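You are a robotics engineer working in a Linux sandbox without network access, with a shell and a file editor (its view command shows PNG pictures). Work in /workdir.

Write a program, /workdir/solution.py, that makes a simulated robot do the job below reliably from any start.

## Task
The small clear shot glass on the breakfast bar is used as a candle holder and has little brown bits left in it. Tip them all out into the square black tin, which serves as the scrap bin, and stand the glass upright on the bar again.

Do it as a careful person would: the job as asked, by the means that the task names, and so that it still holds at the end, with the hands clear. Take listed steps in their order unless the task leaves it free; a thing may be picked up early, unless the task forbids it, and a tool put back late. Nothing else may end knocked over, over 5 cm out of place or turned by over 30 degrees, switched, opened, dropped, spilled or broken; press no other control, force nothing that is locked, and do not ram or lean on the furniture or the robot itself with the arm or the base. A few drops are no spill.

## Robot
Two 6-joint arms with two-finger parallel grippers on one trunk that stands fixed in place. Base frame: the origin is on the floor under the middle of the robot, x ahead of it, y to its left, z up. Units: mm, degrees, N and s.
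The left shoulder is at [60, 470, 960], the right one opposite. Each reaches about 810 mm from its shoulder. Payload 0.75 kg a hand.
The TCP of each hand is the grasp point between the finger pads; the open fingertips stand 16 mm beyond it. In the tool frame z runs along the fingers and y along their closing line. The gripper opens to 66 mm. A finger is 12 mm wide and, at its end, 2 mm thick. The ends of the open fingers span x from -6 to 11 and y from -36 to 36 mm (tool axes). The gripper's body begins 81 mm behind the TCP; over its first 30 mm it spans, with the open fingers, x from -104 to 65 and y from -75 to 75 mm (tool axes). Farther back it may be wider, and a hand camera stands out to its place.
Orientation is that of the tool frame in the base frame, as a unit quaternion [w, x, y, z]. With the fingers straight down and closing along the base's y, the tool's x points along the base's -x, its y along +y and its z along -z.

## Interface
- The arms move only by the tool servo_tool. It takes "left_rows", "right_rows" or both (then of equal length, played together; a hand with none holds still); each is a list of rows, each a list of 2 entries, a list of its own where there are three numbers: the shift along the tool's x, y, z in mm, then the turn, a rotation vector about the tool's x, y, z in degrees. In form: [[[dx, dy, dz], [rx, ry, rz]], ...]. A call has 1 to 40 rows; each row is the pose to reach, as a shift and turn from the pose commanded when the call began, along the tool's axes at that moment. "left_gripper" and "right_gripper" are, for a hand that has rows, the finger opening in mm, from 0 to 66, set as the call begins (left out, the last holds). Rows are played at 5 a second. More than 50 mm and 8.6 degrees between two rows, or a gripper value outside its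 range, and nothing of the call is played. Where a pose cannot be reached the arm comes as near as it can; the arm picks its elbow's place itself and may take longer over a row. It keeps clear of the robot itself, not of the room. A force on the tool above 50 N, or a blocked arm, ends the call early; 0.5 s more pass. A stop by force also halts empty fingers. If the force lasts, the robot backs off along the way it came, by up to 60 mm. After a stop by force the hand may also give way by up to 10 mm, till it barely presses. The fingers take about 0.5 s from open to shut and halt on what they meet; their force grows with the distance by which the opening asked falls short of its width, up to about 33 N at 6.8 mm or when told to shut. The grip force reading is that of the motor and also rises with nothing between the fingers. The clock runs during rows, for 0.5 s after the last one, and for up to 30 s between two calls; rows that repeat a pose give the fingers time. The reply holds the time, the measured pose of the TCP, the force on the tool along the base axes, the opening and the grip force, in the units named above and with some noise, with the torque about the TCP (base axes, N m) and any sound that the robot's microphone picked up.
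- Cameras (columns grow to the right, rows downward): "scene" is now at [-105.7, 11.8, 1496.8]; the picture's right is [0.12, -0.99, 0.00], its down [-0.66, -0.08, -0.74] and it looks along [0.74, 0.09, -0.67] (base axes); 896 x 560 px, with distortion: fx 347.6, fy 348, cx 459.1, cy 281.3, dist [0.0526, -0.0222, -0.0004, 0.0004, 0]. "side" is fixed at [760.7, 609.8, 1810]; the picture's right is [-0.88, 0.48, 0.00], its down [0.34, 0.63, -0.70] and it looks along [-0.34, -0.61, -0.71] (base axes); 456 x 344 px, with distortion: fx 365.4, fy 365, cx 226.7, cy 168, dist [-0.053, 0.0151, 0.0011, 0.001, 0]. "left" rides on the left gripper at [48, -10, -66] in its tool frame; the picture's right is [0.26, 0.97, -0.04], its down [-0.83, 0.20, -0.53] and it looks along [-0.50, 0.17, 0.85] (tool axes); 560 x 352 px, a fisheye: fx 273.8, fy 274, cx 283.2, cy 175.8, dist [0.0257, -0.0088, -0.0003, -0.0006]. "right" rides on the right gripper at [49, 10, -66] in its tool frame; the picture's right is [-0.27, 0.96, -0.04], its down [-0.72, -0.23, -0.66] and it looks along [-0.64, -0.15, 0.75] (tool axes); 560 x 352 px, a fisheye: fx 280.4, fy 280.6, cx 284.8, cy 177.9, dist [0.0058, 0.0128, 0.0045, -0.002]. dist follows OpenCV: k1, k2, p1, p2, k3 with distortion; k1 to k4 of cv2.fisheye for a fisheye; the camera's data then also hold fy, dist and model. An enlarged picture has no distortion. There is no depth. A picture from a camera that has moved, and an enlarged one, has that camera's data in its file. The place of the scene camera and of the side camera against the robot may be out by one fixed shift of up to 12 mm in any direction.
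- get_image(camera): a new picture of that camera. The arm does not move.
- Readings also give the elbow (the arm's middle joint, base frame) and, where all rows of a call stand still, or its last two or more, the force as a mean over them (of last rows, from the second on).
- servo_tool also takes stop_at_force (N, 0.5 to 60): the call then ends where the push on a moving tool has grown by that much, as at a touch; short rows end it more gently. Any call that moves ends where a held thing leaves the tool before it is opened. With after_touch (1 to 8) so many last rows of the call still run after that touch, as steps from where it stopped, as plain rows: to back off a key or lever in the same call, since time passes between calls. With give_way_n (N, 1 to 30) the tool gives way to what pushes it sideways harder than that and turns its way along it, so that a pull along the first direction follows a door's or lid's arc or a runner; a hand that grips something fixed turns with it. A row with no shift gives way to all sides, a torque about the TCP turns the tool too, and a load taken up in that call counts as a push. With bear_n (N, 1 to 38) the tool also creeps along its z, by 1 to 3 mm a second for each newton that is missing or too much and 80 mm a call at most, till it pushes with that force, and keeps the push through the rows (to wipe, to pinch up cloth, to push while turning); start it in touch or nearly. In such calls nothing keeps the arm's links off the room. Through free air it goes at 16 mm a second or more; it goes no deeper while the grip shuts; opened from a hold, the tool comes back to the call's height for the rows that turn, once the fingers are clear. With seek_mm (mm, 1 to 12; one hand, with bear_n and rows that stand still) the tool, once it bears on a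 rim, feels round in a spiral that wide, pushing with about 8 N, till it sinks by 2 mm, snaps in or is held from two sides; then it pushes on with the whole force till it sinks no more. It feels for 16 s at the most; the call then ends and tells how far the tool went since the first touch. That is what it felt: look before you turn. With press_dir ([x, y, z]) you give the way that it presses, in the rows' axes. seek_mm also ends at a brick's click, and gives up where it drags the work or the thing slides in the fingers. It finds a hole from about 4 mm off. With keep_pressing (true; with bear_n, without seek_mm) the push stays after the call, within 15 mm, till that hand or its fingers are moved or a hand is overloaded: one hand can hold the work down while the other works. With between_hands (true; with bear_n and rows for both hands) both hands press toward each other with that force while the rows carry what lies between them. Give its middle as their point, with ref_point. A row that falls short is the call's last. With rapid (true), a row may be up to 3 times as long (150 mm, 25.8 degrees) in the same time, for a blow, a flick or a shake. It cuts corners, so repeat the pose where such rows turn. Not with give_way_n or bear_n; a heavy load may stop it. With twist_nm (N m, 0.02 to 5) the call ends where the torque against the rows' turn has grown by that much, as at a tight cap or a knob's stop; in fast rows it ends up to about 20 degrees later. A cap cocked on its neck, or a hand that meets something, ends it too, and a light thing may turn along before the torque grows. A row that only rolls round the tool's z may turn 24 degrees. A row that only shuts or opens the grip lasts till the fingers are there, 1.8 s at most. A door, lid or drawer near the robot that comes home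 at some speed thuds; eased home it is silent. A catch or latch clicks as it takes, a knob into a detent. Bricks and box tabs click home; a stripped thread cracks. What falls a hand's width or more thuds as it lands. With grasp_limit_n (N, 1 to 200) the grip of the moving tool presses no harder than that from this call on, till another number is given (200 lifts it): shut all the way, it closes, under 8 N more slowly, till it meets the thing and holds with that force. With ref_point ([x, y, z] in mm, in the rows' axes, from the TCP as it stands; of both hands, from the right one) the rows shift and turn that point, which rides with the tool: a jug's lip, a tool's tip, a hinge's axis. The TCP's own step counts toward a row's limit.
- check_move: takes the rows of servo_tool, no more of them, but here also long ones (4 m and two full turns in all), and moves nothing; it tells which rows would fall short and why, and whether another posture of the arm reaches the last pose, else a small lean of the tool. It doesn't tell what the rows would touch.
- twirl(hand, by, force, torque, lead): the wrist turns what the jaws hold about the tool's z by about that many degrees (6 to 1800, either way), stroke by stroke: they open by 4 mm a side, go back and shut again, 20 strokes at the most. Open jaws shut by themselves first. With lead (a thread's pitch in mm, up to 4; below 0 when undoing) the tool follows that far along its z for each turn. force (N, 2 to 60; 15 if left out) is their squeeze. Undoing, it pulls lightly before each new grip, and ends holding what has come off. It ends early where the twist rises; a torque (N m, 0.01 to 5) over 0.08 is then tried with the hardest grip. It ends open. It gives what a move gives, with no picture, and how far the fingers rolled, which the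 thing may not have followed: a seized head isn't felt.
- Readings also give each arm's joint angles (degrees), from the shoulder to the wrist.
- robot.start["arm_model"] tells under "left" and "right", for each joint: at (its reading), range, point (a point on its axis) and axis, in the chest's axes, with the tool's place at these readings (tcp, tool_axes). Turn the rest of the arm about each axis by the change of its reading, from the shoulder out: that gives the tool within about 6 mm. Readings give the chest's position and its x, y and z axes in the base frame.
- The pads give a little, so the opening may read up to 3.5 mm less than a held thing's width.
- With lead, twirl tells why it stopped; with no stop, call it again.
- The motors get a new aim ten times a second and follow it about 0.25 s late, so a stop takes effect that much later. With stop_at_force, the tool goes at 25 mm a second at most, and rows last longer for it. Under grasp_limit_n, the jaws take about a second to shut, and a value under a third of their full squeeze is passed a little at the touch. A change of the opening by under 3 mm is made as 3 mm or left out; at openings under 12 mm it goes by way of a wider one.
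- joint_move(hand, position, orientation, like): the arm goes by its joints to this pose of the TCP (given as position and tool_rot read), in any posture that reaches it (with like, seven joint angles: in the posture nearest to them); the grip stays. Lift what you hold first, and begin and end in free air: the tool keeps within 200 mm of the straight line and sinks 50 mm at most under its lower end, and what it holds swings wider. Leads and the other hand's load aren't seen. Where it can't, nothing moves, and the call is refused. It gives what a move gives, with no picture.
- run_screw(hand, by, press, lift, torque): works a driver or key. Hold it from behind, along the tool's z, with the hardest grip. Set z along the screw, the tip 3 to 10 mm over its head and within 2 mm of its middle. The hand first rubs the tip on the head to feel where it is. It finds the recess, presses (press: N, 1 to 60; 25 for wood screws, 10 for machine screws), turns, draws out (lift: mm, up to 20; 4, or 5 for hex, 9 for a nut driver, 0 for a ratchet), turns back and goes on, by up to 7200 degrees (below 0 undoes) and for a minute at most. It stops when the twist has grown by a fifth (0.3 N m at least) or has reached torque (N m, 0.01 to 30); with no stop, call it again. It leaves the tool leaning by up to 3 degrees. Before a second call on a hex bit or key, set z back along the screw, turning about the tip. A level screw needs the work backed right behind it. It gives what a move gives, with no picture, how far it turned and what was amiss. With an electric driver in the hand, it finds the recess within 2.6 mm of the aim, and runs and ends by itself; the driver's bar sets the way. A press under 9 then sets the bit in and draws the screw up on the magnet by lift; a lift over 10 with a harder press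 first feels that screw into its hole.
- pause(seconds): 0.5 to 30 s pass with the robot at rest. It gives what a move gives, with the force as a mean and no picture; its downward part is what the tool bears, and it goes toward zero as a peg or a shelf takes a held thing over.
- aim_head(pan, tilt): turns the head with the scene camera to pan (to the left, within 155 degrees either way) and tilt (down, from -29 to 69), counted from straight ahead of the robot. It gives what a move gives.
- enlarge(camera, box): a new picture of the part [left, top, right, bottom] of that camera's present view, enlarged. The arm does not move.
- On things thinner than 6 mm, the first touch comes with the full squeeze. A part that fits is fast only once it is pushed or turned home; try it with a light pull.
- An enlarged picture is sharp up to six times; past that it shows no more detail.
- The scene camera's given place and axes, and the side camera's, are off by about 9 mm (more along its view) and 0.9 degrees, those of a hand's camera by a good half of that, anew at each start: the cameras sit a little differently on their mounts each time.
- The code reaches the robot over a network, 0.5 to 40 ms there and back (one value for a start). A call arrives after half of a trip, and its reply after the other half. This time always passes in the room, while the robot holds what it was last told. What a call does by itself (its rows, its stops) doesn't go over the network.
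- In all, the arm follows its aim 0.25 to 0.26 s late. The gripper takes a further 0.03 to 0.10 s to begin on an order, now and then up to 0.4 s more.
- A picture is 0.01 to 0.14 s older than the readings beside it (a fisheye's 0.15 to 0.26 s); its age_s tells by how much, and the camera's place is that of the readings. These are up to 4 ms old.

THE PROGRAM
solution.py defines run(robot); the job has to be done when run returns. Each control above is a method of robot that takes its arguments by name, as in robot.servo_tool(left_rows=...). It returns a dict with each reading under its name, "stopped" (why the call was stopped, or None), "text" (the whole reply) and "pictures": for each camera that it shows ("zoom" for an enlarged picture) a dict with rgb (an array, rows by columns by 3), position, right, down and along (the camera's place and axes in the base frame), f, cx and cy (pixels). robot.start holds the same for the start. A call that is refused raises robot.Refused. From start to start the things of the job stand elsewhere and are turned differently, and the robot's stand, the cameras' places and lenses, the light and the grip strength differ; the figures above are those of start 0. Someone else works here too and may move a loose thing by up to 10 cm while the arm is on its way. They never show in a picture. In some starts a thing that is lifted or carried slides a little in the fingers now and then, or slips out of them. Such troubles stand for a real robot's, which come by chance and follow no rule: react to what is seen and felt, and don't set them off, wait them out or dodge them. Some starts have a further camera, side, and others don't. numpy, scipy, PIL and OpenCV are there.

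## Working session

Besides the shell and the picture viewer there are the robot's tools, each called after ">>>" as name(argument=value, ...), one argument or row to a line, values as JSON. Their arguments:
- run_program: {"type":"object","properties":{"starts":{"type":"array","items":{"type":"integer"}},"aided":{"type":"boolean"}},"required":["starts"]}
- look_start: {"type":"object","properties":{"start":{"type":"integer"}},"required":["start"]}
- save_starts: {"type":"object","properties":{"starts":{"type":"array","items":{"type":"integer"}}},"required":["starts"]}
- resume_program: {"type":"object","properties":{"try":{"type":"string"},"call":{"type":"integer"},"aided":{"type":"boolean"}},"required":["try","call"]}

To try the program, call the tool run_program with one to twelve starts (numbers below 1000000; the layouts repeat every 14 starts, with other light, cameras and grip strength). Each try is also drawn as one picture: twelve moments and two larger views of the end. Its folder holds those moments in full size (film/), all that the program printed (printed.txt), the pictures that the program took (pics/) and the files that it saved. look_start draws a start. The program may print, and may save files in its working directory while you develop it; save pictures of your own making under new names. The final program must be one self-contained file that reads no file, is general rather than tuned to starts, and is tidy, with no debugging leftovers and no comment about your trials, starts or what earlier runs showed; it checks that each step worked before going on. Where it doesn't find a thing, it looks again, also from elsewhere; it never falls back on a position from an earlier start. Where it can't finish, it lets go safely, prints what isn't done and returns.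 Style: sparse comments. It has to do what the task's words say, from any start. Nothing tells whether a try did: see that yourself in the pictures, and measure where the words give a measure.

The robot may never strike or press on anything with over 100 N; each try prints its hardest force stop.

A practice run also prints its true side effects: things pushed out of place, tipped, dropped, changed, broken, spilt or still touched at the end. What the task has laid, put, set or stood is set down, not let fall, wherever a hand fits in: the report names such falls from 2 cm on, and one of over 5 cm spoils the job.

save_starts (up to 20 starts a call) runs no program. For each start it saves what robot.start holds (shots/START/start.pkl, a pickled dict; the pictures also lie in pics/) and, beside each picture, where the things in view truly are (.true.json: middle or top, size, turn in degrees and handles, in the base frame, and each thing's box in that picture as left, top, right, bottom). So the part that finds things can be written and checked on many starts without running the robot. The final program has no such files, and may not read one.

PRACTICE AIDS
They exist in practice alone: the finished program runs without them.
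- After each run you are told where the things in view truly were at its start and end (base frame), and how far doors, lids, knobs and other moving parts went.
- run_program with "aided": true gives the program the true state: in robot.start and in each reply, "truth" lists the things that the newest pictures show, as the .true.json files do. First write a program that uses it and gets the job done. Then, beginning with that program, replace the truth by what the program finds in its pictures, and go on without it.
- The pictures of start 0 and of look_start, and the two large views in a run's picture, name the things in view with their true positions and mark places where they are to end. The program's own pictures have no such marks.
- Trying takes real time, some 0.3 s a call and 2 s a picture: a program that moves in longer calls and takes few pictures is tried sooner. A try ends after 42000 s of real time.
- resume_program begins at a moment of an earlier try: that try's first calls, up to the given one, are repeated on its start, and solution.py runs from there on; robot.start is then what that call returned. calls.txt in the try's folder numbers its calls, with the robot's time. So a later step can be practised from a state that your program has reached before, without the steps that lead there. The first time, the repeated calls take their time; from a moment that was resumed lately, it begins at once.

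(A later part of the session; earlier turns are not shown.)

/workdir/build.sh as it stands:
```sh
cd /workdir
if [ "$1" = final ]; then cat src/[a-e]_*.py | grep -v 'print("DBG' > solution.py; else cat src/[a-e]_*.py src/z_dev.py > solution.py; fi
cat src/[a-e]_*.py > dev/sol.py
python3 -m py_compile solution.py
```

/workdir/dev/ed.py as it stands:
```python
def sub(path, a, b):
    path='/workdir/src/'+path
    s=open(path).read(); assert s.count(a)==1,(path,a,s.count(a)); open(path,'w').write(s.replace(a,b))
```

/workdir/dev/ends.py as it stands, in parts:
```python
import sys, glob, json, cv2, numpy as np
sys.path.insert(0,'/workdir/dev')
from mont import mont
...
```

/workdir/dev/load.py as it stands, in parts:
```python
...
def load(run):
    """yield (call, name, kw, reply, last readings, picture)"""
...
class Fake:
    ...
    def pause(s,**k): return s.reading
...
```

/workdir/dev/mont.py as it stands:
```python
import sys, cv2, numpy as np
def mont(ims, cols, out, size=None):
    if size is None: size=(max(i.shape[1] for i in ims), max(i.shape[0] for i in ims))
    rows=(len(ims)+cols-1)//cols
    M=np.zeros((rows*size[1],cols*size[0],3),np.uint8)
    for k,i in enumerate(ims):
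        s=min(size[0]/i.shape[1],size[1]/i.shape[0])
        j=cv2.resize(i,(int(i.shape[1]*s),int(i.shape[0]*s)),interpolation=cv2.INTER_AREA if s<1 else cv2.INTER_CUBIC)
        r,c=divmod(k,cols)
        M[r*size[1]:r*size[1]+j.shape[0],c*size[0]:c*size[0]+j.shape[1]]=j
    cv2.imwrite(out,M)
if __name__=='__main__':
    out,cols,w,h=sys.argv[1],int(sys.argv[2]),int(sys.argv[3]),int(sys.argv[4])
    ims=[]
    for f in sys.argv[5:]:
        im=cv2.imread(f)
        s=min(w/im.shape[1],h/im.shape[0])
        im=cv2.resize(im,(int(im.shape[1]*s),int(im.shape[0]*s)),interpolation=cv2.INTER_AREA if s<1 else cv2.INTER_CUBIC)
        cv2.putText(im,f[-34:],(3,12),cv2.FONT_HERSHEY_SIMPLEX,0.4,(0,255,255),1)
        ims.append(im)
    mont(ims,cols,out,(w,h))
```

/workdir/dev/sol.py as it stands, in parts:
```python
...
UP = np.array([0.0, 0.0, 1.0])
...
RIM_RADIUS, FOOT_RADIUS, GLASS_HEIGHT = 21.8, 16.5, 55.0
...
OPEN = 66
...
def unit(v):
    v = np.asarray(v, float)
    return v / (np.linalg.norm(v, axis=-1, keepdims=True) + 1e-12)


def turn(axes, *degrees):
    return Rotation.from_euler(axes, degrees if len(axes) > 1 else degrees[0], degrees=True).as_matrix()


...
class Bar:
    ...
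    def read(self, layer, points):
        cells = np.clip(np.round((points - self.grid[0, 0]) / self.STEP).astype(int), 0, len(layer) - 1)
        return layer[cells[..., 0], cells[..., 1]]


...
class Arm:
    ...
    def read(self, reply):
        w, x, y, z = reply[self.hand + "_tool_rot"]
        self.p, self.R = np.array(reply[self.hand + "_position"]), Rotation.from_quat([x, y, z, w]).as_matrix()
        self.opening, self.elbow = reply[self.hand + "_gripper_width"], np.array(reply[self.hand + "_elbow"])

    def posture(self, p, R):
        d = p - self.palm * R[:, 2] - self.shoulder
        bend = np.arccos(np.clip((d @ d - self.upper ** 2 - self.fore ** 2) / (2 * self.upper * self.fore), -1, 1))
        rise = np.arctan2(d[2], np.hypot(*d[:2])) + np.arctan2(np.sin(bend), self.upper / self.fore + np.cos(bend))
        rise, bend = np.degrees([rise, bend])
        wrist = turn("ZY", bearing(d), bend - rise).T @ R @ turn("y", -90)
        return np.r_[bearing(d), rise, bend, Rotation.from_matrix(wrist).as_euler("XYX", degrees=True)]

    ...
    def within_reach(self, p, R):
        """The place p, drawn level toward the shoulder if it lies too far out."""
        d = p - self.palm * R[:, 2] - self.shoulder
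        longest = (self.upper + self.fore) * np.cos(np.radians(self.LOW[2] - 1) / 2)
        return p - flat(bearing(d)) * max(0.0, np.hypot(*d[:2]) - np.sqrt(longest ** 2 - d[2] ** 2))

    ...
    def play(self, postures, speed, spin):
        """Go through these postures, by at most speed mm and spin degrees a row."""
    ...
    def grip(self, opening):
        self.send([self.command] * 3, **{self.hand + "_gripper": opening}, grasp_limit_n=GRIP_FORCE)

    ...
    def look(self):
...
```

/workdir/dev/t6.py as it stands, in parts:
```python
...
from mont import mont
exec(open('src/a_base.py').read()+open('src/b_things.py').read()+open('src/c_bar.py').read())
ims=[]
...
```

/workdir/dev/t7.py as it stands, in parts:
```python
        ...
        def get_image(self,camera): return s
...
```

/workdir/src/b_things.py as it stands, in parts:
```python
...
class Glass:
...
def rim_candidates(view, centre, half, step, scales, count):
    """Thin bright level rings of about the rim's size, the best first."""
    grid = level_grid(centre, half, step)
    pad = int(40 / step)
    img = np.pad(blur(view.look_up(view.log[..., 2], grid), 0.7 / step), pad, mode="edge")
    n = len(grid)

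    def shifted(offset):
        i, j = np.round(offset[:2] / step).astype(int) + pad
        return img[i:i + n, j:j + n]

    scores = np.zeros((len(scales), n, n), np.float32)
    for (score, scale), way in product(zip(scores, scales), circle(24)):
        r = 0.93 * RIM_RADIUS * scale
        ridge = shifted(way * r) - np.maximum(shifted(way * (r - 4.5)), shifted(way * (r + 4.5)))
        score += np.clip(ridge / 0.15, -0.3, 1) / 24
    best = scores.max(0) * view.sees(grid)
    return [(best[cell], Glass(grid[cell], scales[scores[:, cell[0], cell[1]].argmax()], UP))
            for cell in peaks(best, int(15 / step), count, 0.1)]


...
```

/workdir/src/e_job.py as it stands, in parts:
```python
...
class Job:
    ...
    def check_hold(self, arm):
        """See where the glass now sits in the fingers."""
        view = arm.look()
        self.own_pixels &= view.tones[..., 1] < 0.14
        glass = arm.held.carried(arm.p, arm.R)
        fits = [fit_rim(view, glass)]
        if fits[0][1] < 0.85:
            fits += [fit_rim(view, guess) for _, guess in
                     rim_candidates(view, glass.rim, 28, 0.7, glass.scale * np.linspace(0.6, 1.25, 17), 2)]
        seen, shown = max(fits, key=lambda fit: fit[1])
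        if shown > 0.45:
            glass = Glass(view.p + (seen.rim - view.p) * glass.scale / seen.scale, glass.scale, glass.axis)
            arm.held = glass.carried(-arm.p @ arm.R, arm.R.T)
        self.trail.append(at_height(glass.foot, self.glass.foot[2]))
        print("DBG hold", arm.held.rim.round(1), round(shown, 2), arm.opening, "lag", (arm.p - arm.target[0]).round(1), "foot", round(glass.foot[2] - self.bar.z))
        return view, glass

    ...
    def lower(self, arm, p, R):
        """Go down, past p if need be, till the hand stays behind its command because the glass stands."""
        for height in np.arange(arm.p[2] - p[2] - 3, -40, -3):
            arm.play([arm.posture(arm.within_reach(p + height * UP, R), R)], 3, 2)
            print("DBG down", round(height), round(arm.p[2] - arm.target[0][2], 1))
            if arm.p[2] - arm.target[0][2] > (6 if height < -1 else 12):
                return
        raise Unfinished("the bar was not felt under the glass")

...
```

```bash
cd /workdir && cat > dev/t12.py <<'EOF'
import pickle,glob,sys,os,numpy as np
from scipy.spatial.transform import Rotation
out=[]
for run in sys.argv[1:]:
  for d in sorted(glob.glob(f'/workdir/runs/{run}_start*')):
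    L=pickle.load(open(d+'/log.pkl','rb'))
    idx=[int(l.split()[0])-1 for l in open(d+'/dbg.txt') if ' down ' in l]
    groups=np.split(idx,np.flatnonzero(np.diff(idx)>1)+1) if idx else []
    for g in groups:
        h='left' if 'left_rows' in L[g[0]][1] else 'right'
        def tq(i):
            r=L[i][2]; w,x,y,z=r[h+'_tool_rot']; R=Rotation.from_quat([x,y,z,w]).as_matrix()
            return np.array(r[h+'_wrist_torque'])@R[:,1], r[h+'_ft_force'][2]
        out.append((round(tq(g[-1])[0],2),round(tq(g[0])[0],2),round(tq(g[-1])[1]),d[14:].replace('_start',':')))
out.sort(); print(len(out))
for o in out[:6]+out[-6:]: print(*o)
print('force', np.percentile([o[2] for o in out],[0,10,50,90,100]))
EOF
python3 dev/t12.py 011 012 014 015 018 019 020 021
cat > solution.py <<'EOF'
def run(robot):
    def show(tag, r):
        t = robot.get_image(camera="right")
        g = [o for o in t["truth"] if o["name"] == "shot glass"]
        print(tag, r["right_gripper_width"], r["right_finger_force"], [(o["centre"], o["foot_top_z"], o["tilt"]) for o in g])
    Z = [[[0, 0, 0], [0, 0, 0]]]
    for w in (29, 32, 35, 38, 41, 66):
        show(w, robot.servo_tool(right_rows=Z * 2, right_gripper=w, grasp_limit_n=33))
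EOF
```

```text
102
-2.66 0.07 15 021:5
-2.5 -0.35 16 012:23
-1.82 0.14 16 014:38
-0.56 -0.38 10 015:15
-0.52 0.29 10 019:99
-0.51 -0.34 8 019:99
0.29 -0.37 4 019:500011
0.3 -0.39 3 012:25
0.3 0.32 6 015:29
0.31 -0.34 2 018:500011
0.37 -0.41 5 011:22
0.41 0.17 8 019:43
force [-1.   4.   8.  13.9 19. ]
```

>>> resume_program(
  try="021_start5",
  call=66,
  aided=true,
)

```text
start 5: the program ran to its end; ended at 89 s after 12 calls; force stops 0; side effects: shot glass tipped; the hand isn't clear of shot glass; picture: runs/023_start5/film.png
truly, at the start (base frame, mm): shot glass middle [730.0, -347.0, 898.0], turned -79.0 degrees; brownie tin middle [458.0, -134.0, 891.0], turned -146.0 degrees; coffee mill crank middle [482.0, 288.0, 930.0], turned to 0.0 degrees (shut 0.0, open 360.0)
truly, at the end (base frame, mm): shot glass middle [644.0, -216.0, 891.0], turned -17.0 degrees; brownie tin middle [458.0, -134.0, 891.0], turned -146.0 degrees; teaspoon middle [646.0, -106.0, 875.0], turned 38.0 degrees; strawberry middle [807.0, -181.0, 890.0], turned -128.0 degrees; strawberry middle [799.0, -152.0, 890.0], turned 160.0 degrees; berry bowl middle [823.0, -161.0, 894.0], turned -56.0 degrees; strawberry middle [836.0, -181.0, 890.0], turned -56.0 degrees; strawberry middle [824.0, -138.0, 890.0], turned 88.0 degrees; strawberry middle [845.0, -154.0, 890.0], turned 16.0 degrees; tealight middle [736.0, -505.0, 879.0], turned 162.0 degrees; orange half middle [933.0, -340.0, 904.0], turned -34.0 degrees; bean ramekin middle [545.0, 59.0, 893.0], turned -1.0 degrees; water jug middle [825.0, 15.0, 941.0], turned 173.0 degrees; probe thermometer middle [1014.0, -255.0, 879.0], turned -51.0 degrees; coffee mill crank middle [482.0, 288.0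, 930.0], turned to 0.0 degrees (shut 0.0, open 360.0); orange half middle [977.0, -417.0, 904.0], turned -34.0 degrees
truly, parts that move: coffee mill crank turns from 0 (shut) to 360 (open) degrees: 0 at the start, 0 to 0 on the way, 0 at the end
29 32.0 16.7 [([636.0, -252.0, 909.0], [880.0, 938.0], 6)]
32 35.5 19.4 [([646.0, -217.0, 892.0], [863.0, 920.0], 83)]
35 35.2 32.3 [([646.0, -217.0, 892.0], [863.0, 920.0], 83)]
38 38.2 0.6 [([645.0, -217.0, 891.0], [863.0, 918.0], 86)]
41 41.3 0.0 [([644.0, -216.0, 891.0], [862.0, 919.0], 86)]
66 66.0 0.1 [([644.0, -216.0, 891.0], [862.0, 919.0], 86)]
```

```bash
cd /workdir && for d in 012_start23 014_start38; do grep -A3 " down " runs/$d/dbg.txt | tail -4; done; cat > /tmp/e7.py <<'EOF'
import sys; sys.path.insert(0,'/workdir/dev')
from ed import sub
sub('d_arm.py','''np.array(reply[self.hand + "_elbow"])
''','''np.array(reply[self.hand + "_elbow"])
        self.torque = np.array(reply[self.hand + "_wrist_torque"]) @ self.R
''')
sub('e_job.py','''        for height in np.arange(arm.p[2] - p[2] - 3, -40, -3):
            arm.play([arm.posture(arm.within_reach(p + height * UP, R), R)], 3, 2)
            print("DBG down", round(height), round(arm.p[2] - arm.target[0][2], 1))
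            if arm.p[2] - arm.target[0][2] > (6 if height < -1 else 12):
                return
''','''        height, steeper = arm.p[2] - p[2] - 3, 0
        while height > -40:
            turned = R @ turn("y", -steeper)
            arm.play([arm.posture(arm.within_reach(p + height * UP, turned), turned)], 3, 2)
            print("DBG down", round(height), round(arm.p[2] - arm.target[0][2], 1), round(arm.torque[1], 2), steeper)
            if arm.torque[1] < -0.8 and steeper < 12:  # the back of the hand has landed before the glass
                steeper += 4
            elif arm.p[2] - arm.target[0][2] > (6 if height < -1 else 12):
                return
            else:
                height -= 3
''')
EOF
python3 /tmp/e7.py; sh build.sh; cat dev/sol.py > solution.py; cat >> solution.py <<'EOF'

def run(robot):
    import pickle
    s = pickle.load(open("/workdir/runs/021_start5/start.pkl", "rb"))
    class Rb:
        start = s
        def __getattr__(self, n): return getattr(robot, n)
    J = Job(Rb()); arm = J.arms[1]
    def show(tag):
        t = robot.get_image(camera="right")
        print(tag, arm.p, arm.opening, [(o["centre"], o["foot_top_z"], o["tilt"]) for o in t["truth"] if o["name"] == "shot glass"])
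    arm.read(robot.pause(seconds=0.5)); arm.command = arm.target = (arm.p, arm.R); arm.leads *= 0
    show("start")
    J.lower(arm, arm.p - 11 * UP, arm.R); show("down")
    arm.grip(OPEN); show("open")
EOF
```

```text
 54  85.3 down -3 6.6
 55  85.3    true [432.0, -679.0] [856.0, 916.0] 8
 55  85.3 hold [ 21.2  -0.  -33.5] 0.88 30.7 lag [ 2.9 -0.6  6.6] foot 3
 59  90.8    true [435.0, -679.0] [858.0, 910.0] 0
104 142.4 down -21 8.1
105 142.4    true [463.0, -696.0] [842.0, 898.0] 7
105 142.4 hold [ 18.4   0.4 -17.1] 0.4 30.4 lag [ 1.3 -1.   8.1] foot -13
109 148.1    true [467.0, -695.0] [838.0, 889.0] 0
```

>>> resume_program(
  try="021_start5",
  call=60,
  aided=true,
)

```text
start 5: the program ran to its end; ended at 89 s after 13 calls; force stops 0; side effects: the hand isn't clear of shot glass; picture: runs/024_start5/film.png
truly, at the start (base frame, mm): shot glass middle [730.0, -347.0, 898.0], turned -79.0 degrees; brownie tin middle [458.0, -134.0, 891.0], turned -146.0 degrees; coffee mill crank middle [482.0, 288.0, 930.0], turned to 0.0 degrees (shut 0.0, open 360.0)
truly, at the end (base frame, mm): shot glass middle [635.0, -249.0, 898.0], turned -26.0 degrees; brownie tin middle [458.0, -134.0, 891.0], turned -146.0 degrees; teaspoon middle [646.0, -106.0, 875.0], turned 38.0 degrees; strawberry middle [807.0, -181.0, 890.0], turned -128.0 degrees; strawberry middle [799.0, -152.0, 890.0], turned 160.0 degrees; berry bowl middle [823.0, -161.0, 894.0], turned -56.0 degrees; strawberry middle [836.0, -181.0, 890.0], turned -56.0 degrees; strawberry middle [824.0, -138.0, 890.0], turned 88.0 degrees; strawberry middle [845.0, -154.0, 890.0], turned 16.0 degrees; tealight middle [736.0, -505.0, 879.0], turned 162.0 degrees; orange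 half middle [933.0, -340.0, 904.0], turned -34.0 degrees; bean ramekin middle [545.0, 59.0, 893.0], turned -1.0 degrees; water jug middle [825.0, 15.0, 941.0], turned 173.0 degrees; probe thermometer middle [1014.0, -255.0, 879.0], turned -51.0 degrees; coffee mill crank middle [482.0, 288.0, 930.0], turned to 0.0 degrees (shut 0.0, open 360.0); orange half middle [977.0, -417.0, 904.0], turned -34.0 degrees
truly, parts that move: coffee mill crank turns from 0 (shut) to 360 (open) degrees: 0 at the start, 0 to 0 on the way, 0 at the end; grounds drawer slides from 0 (shut) to 72 (open) mm: 0 at the start, 0 to 0 on the way, 0 at the end
start [ 628.3 -231.5  886. ] 31.8 [([633.0, -251.0, 910.0], [881.0, 939.0], 5)]
DBG down 8 1.3 -0.03 0
DBG down 5 4.0 -0.62 0
DBG down 2 7.2 -1.23 0
DBG down 2 -1.2 -0.48 4
DBG down -1 1.8 -0.37 4
DBG down -4 5.0 -0.69 4
DBG down -7 8.0 -1.27 4
DBG down -7 6.1 0.17 8
down [ 630.2 -232.7  874.1] 31.8 [([634.0, -249.0, 899.0], [872.0, 926.0], 1)]
open [ 632.7 -235.4  875. ] 65.3 [([635.0, -249.0, 898.0], [872.0, 925.0], 0)]
```

```bash
cd /workdir && cat > /tmp/e8.py <<'EOF'
import sys; sys.path.insert(0,'/workdir/dev')
from ed import sub
sub('b_things.py','pad = int(40 / step)','pad = int((RIM_RADIUS * max(scales) + 8) / step)')
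sub('e_job.py','np.linspace(0.6, 1.25, 17), 2)]','np.linspace(0.6, 1.6, 26), 3)]')
EOF
python3 /tmp/e8.py; sh build.sh; grep -H " hold " runs/01[4-9]*/dbg.txt runs/02[01]*/dbg.txt | sed 's/\[[^]]*\]/R/' | awk '{for(i=1;i<=NF;i++) if($i=="R" && $(i+1)<0.6) print $1, $(i+1)}' | sort | uniq -c | head; cat > /tmp/h.py <<'EOF'
import sys,glob,json,pickle,cv2,re
sys.path.insert(0,'/workdir/dev')
from sol import *
import sol
d='/workdir/runs/014_start38'
s=pickle.load(open(d+'/start.pkl','rb')); L=pickle.load(open(d+'/log.pkl','rb'))
calls=[i for i,(n,kw,r) in enumerate(L) if n=='get_image' and kw['camera']=='right']
pics=sorted(glob.glob(d+'/pics/*_right.png'))[1:]
cur={}
class Rb:
    start=s
    def get_image(self,camera): return {'pictures':{camera:cur['p']}}
    def pause(self,seconds): return cur['r']
J=Job(Rb()); arm=J.arms[1]; J.own_pixels=True
class B: z=830
J.bar=B
for i,f in zip(calls,pics):
    cam=json.load(open(f[:-3]+'json')); cam['rgb']=cv2.imread(f)[...,::-1]; cur['p']=cam
    cur['r']=r=[x[2] for x in L[:i] if 'right_position' in x[2]][-1]; arm.read(r); arm.target=(arm.p,arm.R)
    if arm.opening>60: arm.held=None; arm.look(); continue
    if not arm.held: arm.held=Glass(np.array([16.,0,-17]),0.92,unit([1,0,-1])); J.glass=arm.held
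    J.check_hold(arm)
EOF
python3 /tmp/h.py | cut -c1-50
```

```text
      1 runs/014_start35/dbg.txt: 0.28
      1 runs/014_start35/dbg.txt: 0.32
      1 runs/014_start35/dbg.txt: 0.33
      1 runs/014_start35/dbg.txt: 0.35
      1 runs/014_start35/dbg.txt: 0.37
      2 runs/014_start35/dbg.txt: 0.45
      1 runs/014_start35/dbg.txt: 0.53
      1 runs/014_start38/dbg.txt: 0.35
      3 runs/014_start38/dbg.txt: 0.38
      1 runs/014_start38/dbg.txt:105 0.4
DBG hold [ 16.5  -0.1 -17.3] 0.97 33.3 lag [0. 0. 
DBG hold [ 17.   -0.1 -17.5] 0.98 33.3 lag [0. 0. 
DBG hold [  3.1   0.1 -11. ] 1.0 34.6 lag [0. 0. 0
DBG hold [  3.    0.3 -11.6] 0.98 34.6 lag [0. 0. 
DBG hold [  3.   -0.2 -11.5] 1.0 34.6 lag [0. 0. 0
DBG hold [ 18.4   0.1 -16. ] 0.98 33.6 lag [0. 0. 
DBG hold [ 18.3   0.1 -16.4] 1.0 33.6 lag [0. 0. 0
DBG hold [ 18.1  -0.1 -16.4] 0.98 33.6 lag [0. 0. 
DBG hold [ 18.    0.2 -16.4] 0.97 33.6 lag [0. 0. 
DBG hold [ 25.4   0.8 -30.4] 0.83 31.0 lag [0. 0. 
DBG hold [ 25.2   0.2 -30.5] 1.0 31.0 lag [0. 0. 0
DBG hold [ 25.2  -0.1 -30.3] 0.97 31.0 lag [0. 0. 
DBG hold [ 25.3   0.4 -30.5] 0.98 31.0 lag [0. 0. 
DBG hold [ 27.2   0.2 -33.6] 0.78 30.4 lag [0. 0. 
```

```bash
cd /workdir && sh build.sh final; cp solution.py dev/final_v2.py; awk 'length>120{print FILENAME":"NR": "$0}' solution.py; grep -n "DBG\|open(\|pickle\|truth" solution.py; grep -n "#" solution.py | cut -c1-150; wc -l solution.py
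```

```text
14:# Usual sizes in mm: first guesses, scaled by what the cameras measure.
19:GRIP_POINT = np.array([2.0, 0.0, -3.0])  # where the glass's axis crosses the pads, tool frame
23:TIN_MATCH = 0.62  # least quality of fit at which a dark patch counts as the tin
104:        # Tones are brightness, red over blue and red over green, the last two against the picture's grey.
247:            # Slide along the line of sight till the tin's size suits the bar's height.
402:            # Seen from outside, the wood ends at the lower edge of the top.
482:        # Friction leaves each joint short of its command, by one amount going down and another going up.
553:            aim[2] = max(aim[2], self.LOW[2] - 3)  # a straight elbow could fold the wrong way
666:    PITCHES = {45: 0, 42: 0.5, 39: 1, 36: 1.5, 27: 7}  # with their cost: flatter fingers reach farther but clear less
667:    SLANTS = np.array([9, 14, 22, 32, 45, 60, 75])  # the fingers' heading against the line from the shoulder
677:    # Finding things
756:    # Planning
867:    # Taking the glass
945:                arm.grip(2 * RIM_RADIUS * self.glass.scale + 6)  # narrower fingers may pass what they rest on
958:    # Holding the glass
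1077:            if arm.torque[1] < -0.8 and steeper < 12:  # the back of the hand has landed before the glass
1096:    # The whole job
1168 solution.py
```

>>> run_program(
  starts=[1400,1401,1402,1403,1404,1405,1406,1407,1408,1409,1410,1411],
)

```text
start 1400: the program ran to its end; ended at 220 s after 164 calls; force stops 0; side effects: none; picture: runs/025_start1400/film.png
truly, at the start (base frame, mm): shot glass middle [755.0, -309.0, 997.0], turned -163.0 degrees; brownie tin middle [442.0, -69.0, 989.0], turned -11.0 degrees; coffee mill crank middle [340.0, 416.0, 1033.0], turned to 0.0 degrees (shut 0.0, open 360.0); grounds drawer middle [434.0, 327.0, 991.0], slid to 0.0 (shut 0.0, open 80.0); apple middle [599.0, 477.0, 1013.0], turned -38.0 degrees; bean ramekin middle [457.0, 198.0, 992.0], turned -31.0 degrees; fruit bowl middle [641.0, 492.0, 1006.0], turned -40.0 degrees; orange middle [650.0, 535.0, 1016.0]; apple middle [676.0, 466.0, 1011.0], turned -40.0 degrees
truly, at the end (base frame, mm): shot glass middle [753.0, -307.0, 997.0], turned 149.0 degrees; brownie tin middle [442.0, -69.0, 989.0], turned -11.0 degrees; coffee mill crank middle [340.0, 416.0, 1033.0], turned to 0.0 degrees (shut 0.0, open 360.0); grounds drawer middle [434.0, 327.0, 991.0], slid to 0.0 (shut 0.0, open 80.0); apple middle [599.0, 477.0, 1013.0], turned -38.0 degrees; fruit bowl middle [641.0, 492.0, 1006.0], turned -40.0 degrees; orange middle [650.0, 535.0, 1016.0]; bean ramekin middle [457.0, 198.0, 992.0], turned -31.0 degrees; apple middle [676.0, 466.0, 1011.0], turned -40.0 degrees
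truly, parts that move: coffee mill crank turns from 0 (shut) to 360 (open) degrees: 0 at the start, 0 to 0 on the way, 0 at the end; grounds drawer slides from 0 (shut) to 80 (open) mm: 0 at the start, 0 to 0 on the way, 0 at the end
Recovering: the glass slid in the fingers.
Recovering: the glass slipped out of the fingers.
Done: the bits are in the tin and the glass stands on the bar.

start 1401: the program ran to its end; ended at 171 s after 116 calls; force stops 0; side effects: none; picture: runs/025_start1401/film.png
truly, at the start (base frame, mm): shot glass middle [729.0, -227.0, 889.0], turned 104.0 degrees; brownie tin middle [695.0, 172.0, 882.0], turned 20.0 degrees
truly, at the end (base frame, mm): shot glass middle [623.0, -12.0, 889.0], turned 133.0 degrees; brownie tin middle [695.0, 172.0, 882.0], turned 20.0 degrees
truly, parts that move: grounds drawer slides from 0 (shut) to 71 (open) mm: 0 at the start, 0 to 0 on the way, 0 at the end; coffee mill crank turns from 0 (shut) to 360 (open) degrees: 0 at the start, 0 to 0 on the way, 0 at the end
Done: the bits are in the tin and the glass stands on the bar.

start 1402: the program ran to its end; ended at 191 s after 144 calls; force stops 0; side effects: none; picture: runs/025_start1402/film.png
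truly, at the start (base frame, mm): shot glass middle [661.0, -147.0, 951.0], turned -27.0 degrees; brownie tin middle [371.0, 165.0, 943.0], turned 104.0 degrees; coffee mill crank middle [367.0, 583.0, 985.0], turned to 0.0 degrees (shut 0.0, open 360.0); grounds drawer middle [450.0, 491.0, 945.0], slid to 0.0 (shut 0.0, open 77.0); bean ramekin middle [522.0, 283.0, 946.0], turned -39.0 degrees; apple middle [619.0, 622.0, 966.0], turned -41.0 degrees; water jug middle [667.0, 342.0, 997.0], turned 174.0 degrees; fruit bowl middle [660.0, 634.0, 959.0], turned -44.0 degrees
truly, at the end (base frame, mm): shot glass middle [533.0, 1.0, 951.0], turned -42.0 degrees; brownie tin middle [371.0, 165.0, 943.0], turned 104.0 degrees; coffee mill crank middle [367.0, 583.0, 985.0], turned to 0.0 degrees (shut 0.0, open 360.0); grounds drawer middle [450.0, 491.0, 945.0], slid to 0.0 (shut 0.0, open 77.0); bean ramekin middle [522.0, 283.0, 946.0], turned -39.0 degrees
truly, parts that move: coffee mill crank turns from 0 (shut) to 360 (open) degrees: 0 at the start, 0 to 0 on the way, 0 at the end; grounds drawer slides from 0 (shut) to 77 (open) mm: 0 at the start, 0 to 0 on the way, 0 at the end
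Recovering: the tin could not be made out under the hand.
Done: the bits are in the tin and the glass stands on the bar.

start 1403: the program ran to its end; ended at 100 s after 79 calls; force stops 0; side effects: none; picture: runs/025_start1403/film.png
truly, at the start (base frame, mm): shot glass middle [377.0, -586.0, 973.0], turned 102.0 degrees; brownie tin middle [365.0, -142.0, 966.0], turned -171.0 degrees; teaspoon middle [519.0, -308.0, 949.0], turned 13.0 degrees; bean ramekin middle [552.0, -90.0, 968.0], turned -123.0 degrees
truly, at the end (base frame, mm): shot glass middle [383.0, -586.0, 973.0], turned 101.0 degrees; brownie tin middle [365.0, -142.0, 966.0], turned -171.0 degrees; tealight middle [410.0, -762.0, 953.0], turned -133.0 degrees; orange half middle [590.0, -725.0, 980.0], turned -58.0 degrees; strawberry middle [572.0, -539.0, 965.0], turned -174.0 degrees; strawberry middle [592.0, -562.0, 965.0], turned -102.0 degrees
truly, parts that move: grounds drawer slides from 0 (shut) to 78 (open) mm: 0 at the start, 0 to 0 on the way, 0 at the end; coffee mill crank turns from 0 (shut) to 360 (open) degrees: 0 at the start, 0 to 0 on the way, 0 at the end
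Done: the bits are in the tin and the glass stands on the bar.

start 1404: the program ran to its end; ended at 112 s after 87 calls; force stops 0; side effects: none; picture: runs/025_start1404/film.png
truly, at the start (base frame, mm): shot glass middle [529.0, 454.0, 899.0], turned -96.0 degrees; brownie tin middle [367.0, 641.0, 892.0], turned 144.0 degrees; teaspoon middle [475.0, 806.0, 876.0], turned 32.0 degrees
truly, at the end (base frame, mm): shot glass middle [534.0, 453.0, 899.0], turned -98.0 degrees; brownie tin middle [367.0, 641.0, 892.0], turned 144.0 degrees
truly, parts that move: grounds drawer slides from 0 (shut) to 72 (open) mm: 0 at the start, 0 to 0 on the way, 0 at the end
Done: the bits are in the tin and the glass stands on the bar.

start 1405: the program ran to its end; ended at 100 s after 74 calls; force stops 0; side effects: none; picture: runs/025_start1405/film.png
truly, at the start (base frame, mm): shot glass middle [730.0, -347.0, 898.0], turned -79.0 degrees; brownie tin middle [458.0, -134.0, 891.0], turned -146.0 degrees; coffee mill crank middle [482.0, 288.0, 930.0], turned to 0.0 degrees (shut 0.0, open 360.0)
truly, at the end (base frame, mm): shot glass middle [731.0, -342.0, 898.0], turned -79.0 degrees; brownie tin middle [458.0, -134.0, 891.0], turned -146.0 degrees; coffee mill crank middle [482.0, 288.0, 930.0], turned to 0.0 degrees (shut 0.0, open 360.0)
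truly, parts that move: coffee mill crank turns from 0 (shut) to 360 (open) degrees: 0 at the start, 0 to 0 on the way, 0 at the end; grounds drawer slides from 0 (shut) to 72 (open) mm: 0 at the start, 0 to 0 on the way, 0 at the end
Done: the bits are in the tin and the glass stands on the bar.

start 1406: the program ran to its end; ended at 87 s after 61 calls; force stops 0; side effects: none; picture: runs/025_start1406/film.png
truly, at the start (base frame, mm): shot glass middle [618.0, -372.0, 988.0], turned -155.0 degrees; brownie tin middle [524.0, -60.0, 980.0], turned 96.0 degrees; tealight middle [585.0, -583.0, 967.0], turned -43.0 degrees
truly, at the end (base frame, mm): shot glass middle [621.0, -372.0, 988.0], turned -146.0 degrees; brownie tin middle [524.0, -60.0, 980.0], turned 96.0 degrees; tealight middle [585.0, -583.0, 967.0], turned -43.0 degrees
truly, parts that move: grounds drawer slides from 0 (shut) to 79 (open) mm: 0 at the start, 0 to 0 on the way, 0 at the end; coffee mill crank turns from 0 (shut) to 360 (open) degrees: 0 at the start, 0 to 0 on the way, 0 at the end
Done: the bits are in the tin and the glass stands on the bar.

start 1407: the program ran to its end; ended at 107 s after 78 calls; force stops 0; side effects: none; picture: runs/025_start1407/film.png
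truly, at the start (base frame, mm): shot glass middle [552.0, -494.0, 991.0], turned -111.0 degrees; brownie tin middle [495.0, -15.0, 983.0], turned -22.0 degrees; tealight middle [538.0, -588.0, 970.0], turned 99.0 degrees
truly, at the end (base frame, mm): shot glass middle [560.0, -496.0, 991.0], turned -116.0 degrees; brownie tin middle [495.0, -15.0, 983.0], turned -22.0 degrees; tealight middle [538.0, -588.0, 970.0], turned 99.0 degrees
truly, parts that move: grounds drawer slides from 0 (shut) to 79 (open) mm: 0 at the start, 0 to 0 on the way, 0 at the end; coffee mill crank turns from 0 (shut) to 360 (open) degrees: 0 at the start, 0 to 0 on the way, 0 at the end
Done: the bits are in the tin and the glass stands on the bar.

start 1408: the program ran to its end; ended at 102 s after 70 calls; force stops 0; side effects: none; picture: runs/025_start1408/film.png
truly, at the start (base frame, mm): shot glass middle [727.0, -199.0, 904.0], turned -72.0 degrees; brownie tin middle [524.0, -22.0, 897.0], turned -42.0 degrees; coffee mill crank middle [485.0, 446.0, 936.0], turned to 0.0 degrees (shut 0.0, open 360.0); grounds drawer middle [557.0, 355.0, 898.0], slid to 0.0 (shut 0.0, open 72.0)
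truly, at the end (base frame, mm): shot glass middle [727.0, -196.0, 904.0], turned -72.0 degrees; brownie tin middle [524.0, -22.0, 897.0], turned -42.0 degrees; coffee mill crank middle [485.0, 446.0, 936.0], turned to 0.0 degrees (shut 0.0, open 360.0); grounds drawer middle [557.0, 355.0, 898.0], slid to 0.0 (shut 0.0, open 72.0)
truly, parts that move: coffee mill crank turns from 0 (shut) to 360 (open) degrees: 0 at the start, 0 to 0 on the way, 0 at the end; grounds drawer slides from 0 (shut) to 72 (open) mm: 0 at the start, 0 to 0 on the way, 0 at the end
Done: the bits are in the tin and the glass stands on the bar.

start 1409: the program ran to its end; ended at 88 s after 70 calls; force stops 0; side effects: none; picture: runs/025_start1409/film.png
truly, at the start (base frame, mm): shot glass middle [427.0, -673.0, 884.0], turned -116.0 degrees; brownie tin middle [400.0, -426.0, 877.0], turned 40.0 degrees; teaspoon middle [558.0, -446.0, 862.0], turned 10.0 degrees; bean ramekin middle [597.0, -329.0, 879.0], turned -36.0 degrees; water jug middle [671.0, -418.0, 926.0], turned 62.0 degrees; strawberry middle [577.0, -590.0, 876.0], turned 130.0 degrees; strawberry middle [571.0, -617.0, 876.0], turned -157.0 degrees; strawberry middle [605.0, -588.0, 876.0], turned 59.0 degrees; berry bowl middle [593.0, -608.0, 880.0], turned -85.0 degrees; strawberry middle [594.0, -632.0, 876.0], turned -85.0 degrees; strawberry middle [615.0, -613.0, 876.0], turned -13.0 degrees
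truly, at the end (base frame, mm): shot glass middle [430.0, -671.0, 884.0], turned -115.0 degrees; brownie tin middle [400.0, -426.0, 877.0], turned 40.0 degrees
truly, parts that move: grounds drawer slides from 0 (shut) to 70 (open) mm: 0 at the start, 0 to 0 on the way, 0 at the end
Done: the bits are in the tin and the glass stands on the bar.

start 1410: the program ran to its end; ended at 85 s after 69 calls; force stops 0; side effects: none; picture: runs/025_start1410/film.png
truly, at the start (base frame, mm): shot glass middle [465.0, -692.0, 864.0], turned -94.0 degrees; brownie tin middle [366.0, -445.0, 857.0], turned 4.0 degrees
truly, at the end (base frame, mm): shot glass middle [470.0, -692.0, 864.0], turned -81.0 degrees; brownie tin middle [366.0, -445.0, 857.0], turned 4.0 degrees
truly, parts that move: grounds drawer slides from 0 (shut) to 69 (open) mm: 0 at the start, 0 to 0 on the way, 0 at the end; coffee mill crank turns from 0 (shut) to 360 (open) degrees: 0 at the start, 0 to 0 on the way, 0 at the end
Done: the bits are in the tin and the glass stands on the bar.

start 1411: the program ran to its end; ended at 118 s after 87 calls; force stops 0; side effects: none; picture: runs/025_start1411/film.png
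truly, at the start (base frame, mm): shot glass middle [770.0, -250.0, 895.0], turned 119.0 degrees; brownie tin middle [465.0, 15.0, 888.0], turned -14.0 degrees; coffee mill crank middle [457.0, 413.0, 927.0], turned to 0.0 degrees (shut 0.0, open 360.0); grounds drawer middle [534.0, 326.0, 889.0], slid to 0.0 (shut 0.0, open 72.0)
truly, at the end (base frame, mm): shot glass middle [773.0, -252.0, 895.0], turned 133.0 degrees; brownie tin middle [465.0, 15.0, 888.0], turned -14.0 degrees; coffee mill crank middle [457.0, 413.0, 927.0], turned to 0.0 degrees (shut 0.0, open 360.0); grounds drawer middle [534.0, 326.0, 889.0], slid to 0.0 (shut 0.0, open 72.0)
truly, parts that move: coffee mill crank turns from 0 (shut) to 360 (open) degrees: 0 at the start, 0 to 0 on the way, 0 at the end; grounds drawer slides from 0 (shut) to 72 (open) mm: 0 at the start, 0 to 0 on the way, 0 at the end
Done: the bits are in the tin and the glass stands on the bar.
```

```bash
cd /workdir && python3 dev/ends.py 025; ls runs/025_start1402/pics | grep png | tr '\n' ' ' | sed 's/.png//g'
```

```text
000_left 000_right 000_scene 000_side 001_scene 002_zoom 011_right 012_scene 013_zoom 016_right 021_right 029_right 038_right 046_right 048_right 049_scene 051_right 053_right 056_right 058_right 060_right 063_right 065_right 067_right 070_right 072_right 074_right 077_right 079_right 087_right 092_right 096_scene 097_zoom 103_left 106_left 111_left 119_left 125_left 127_left 128_scene 130_left 132_left 134_left 137_left 144_left 146_left 149_left 161_left 166_left 
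```

View /tmp/ends.png

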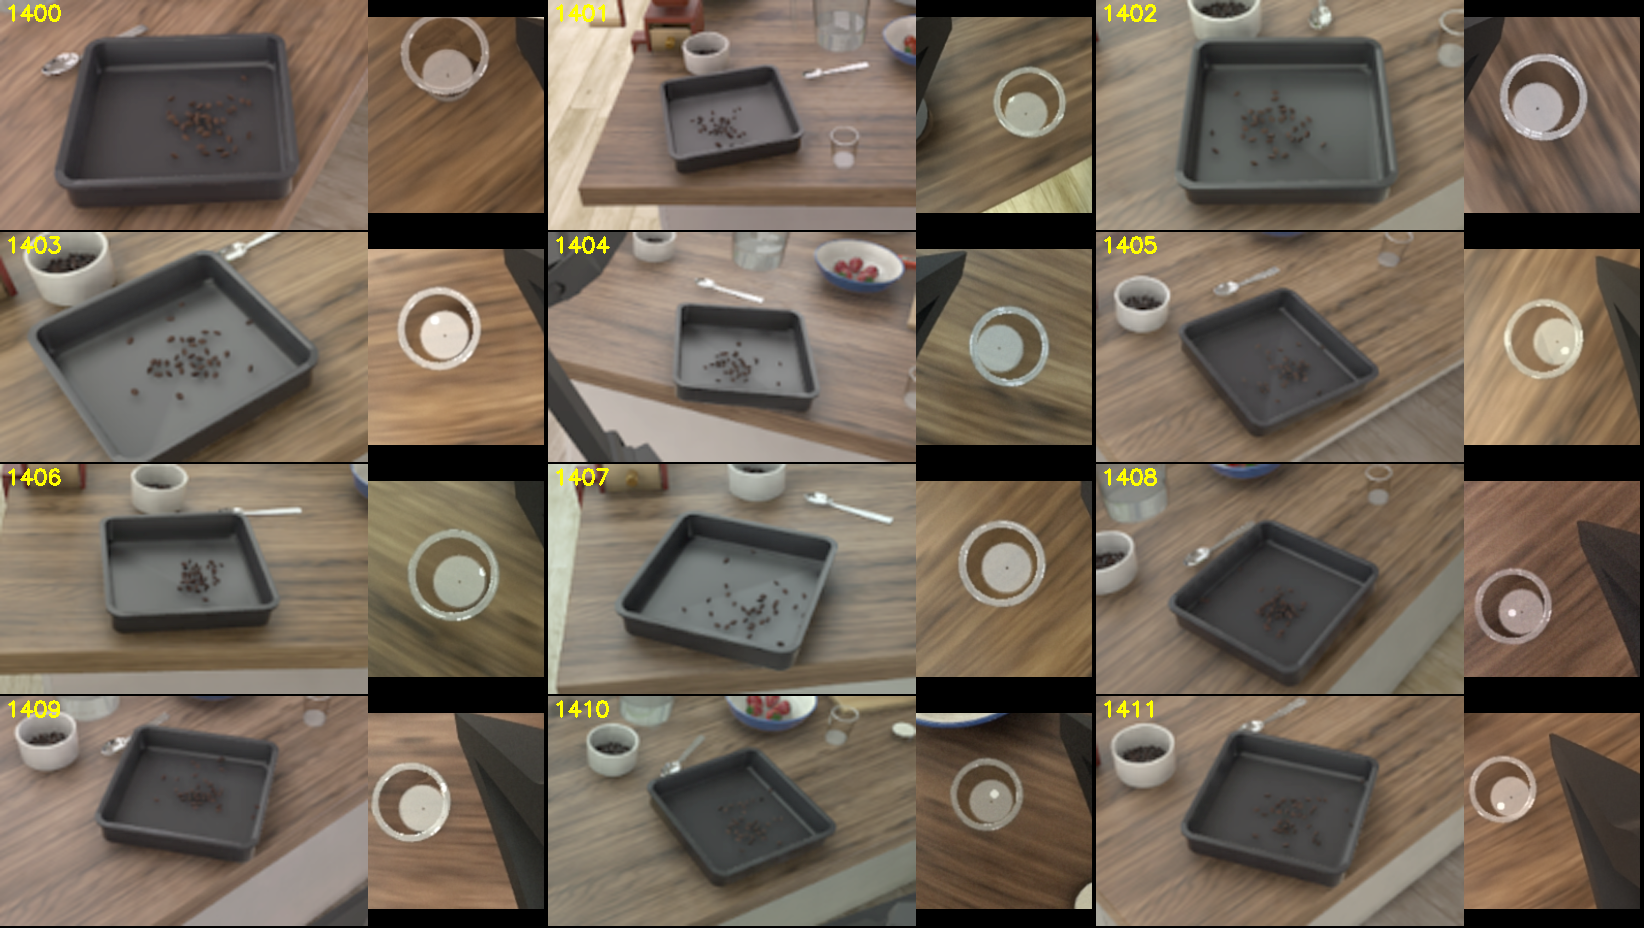

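```bash
cd /workdir && cmp solution.py dev/final_v2.py && echo same && wc -l solution.py && grep -n "open(\|DBG\|imwrite\|imread\|pickle\|truth" solution.py; ls runs | tail -15
```

```text
same
1168 solution.py
022_start5
023_start5
024_start5
025_start1400
025_start1401
025_start1402
025_start1403
025_start1404
025_start1405
025_start1406
025_start1407
025_start1408
025_start1409
025_start1410
025_start1411
```

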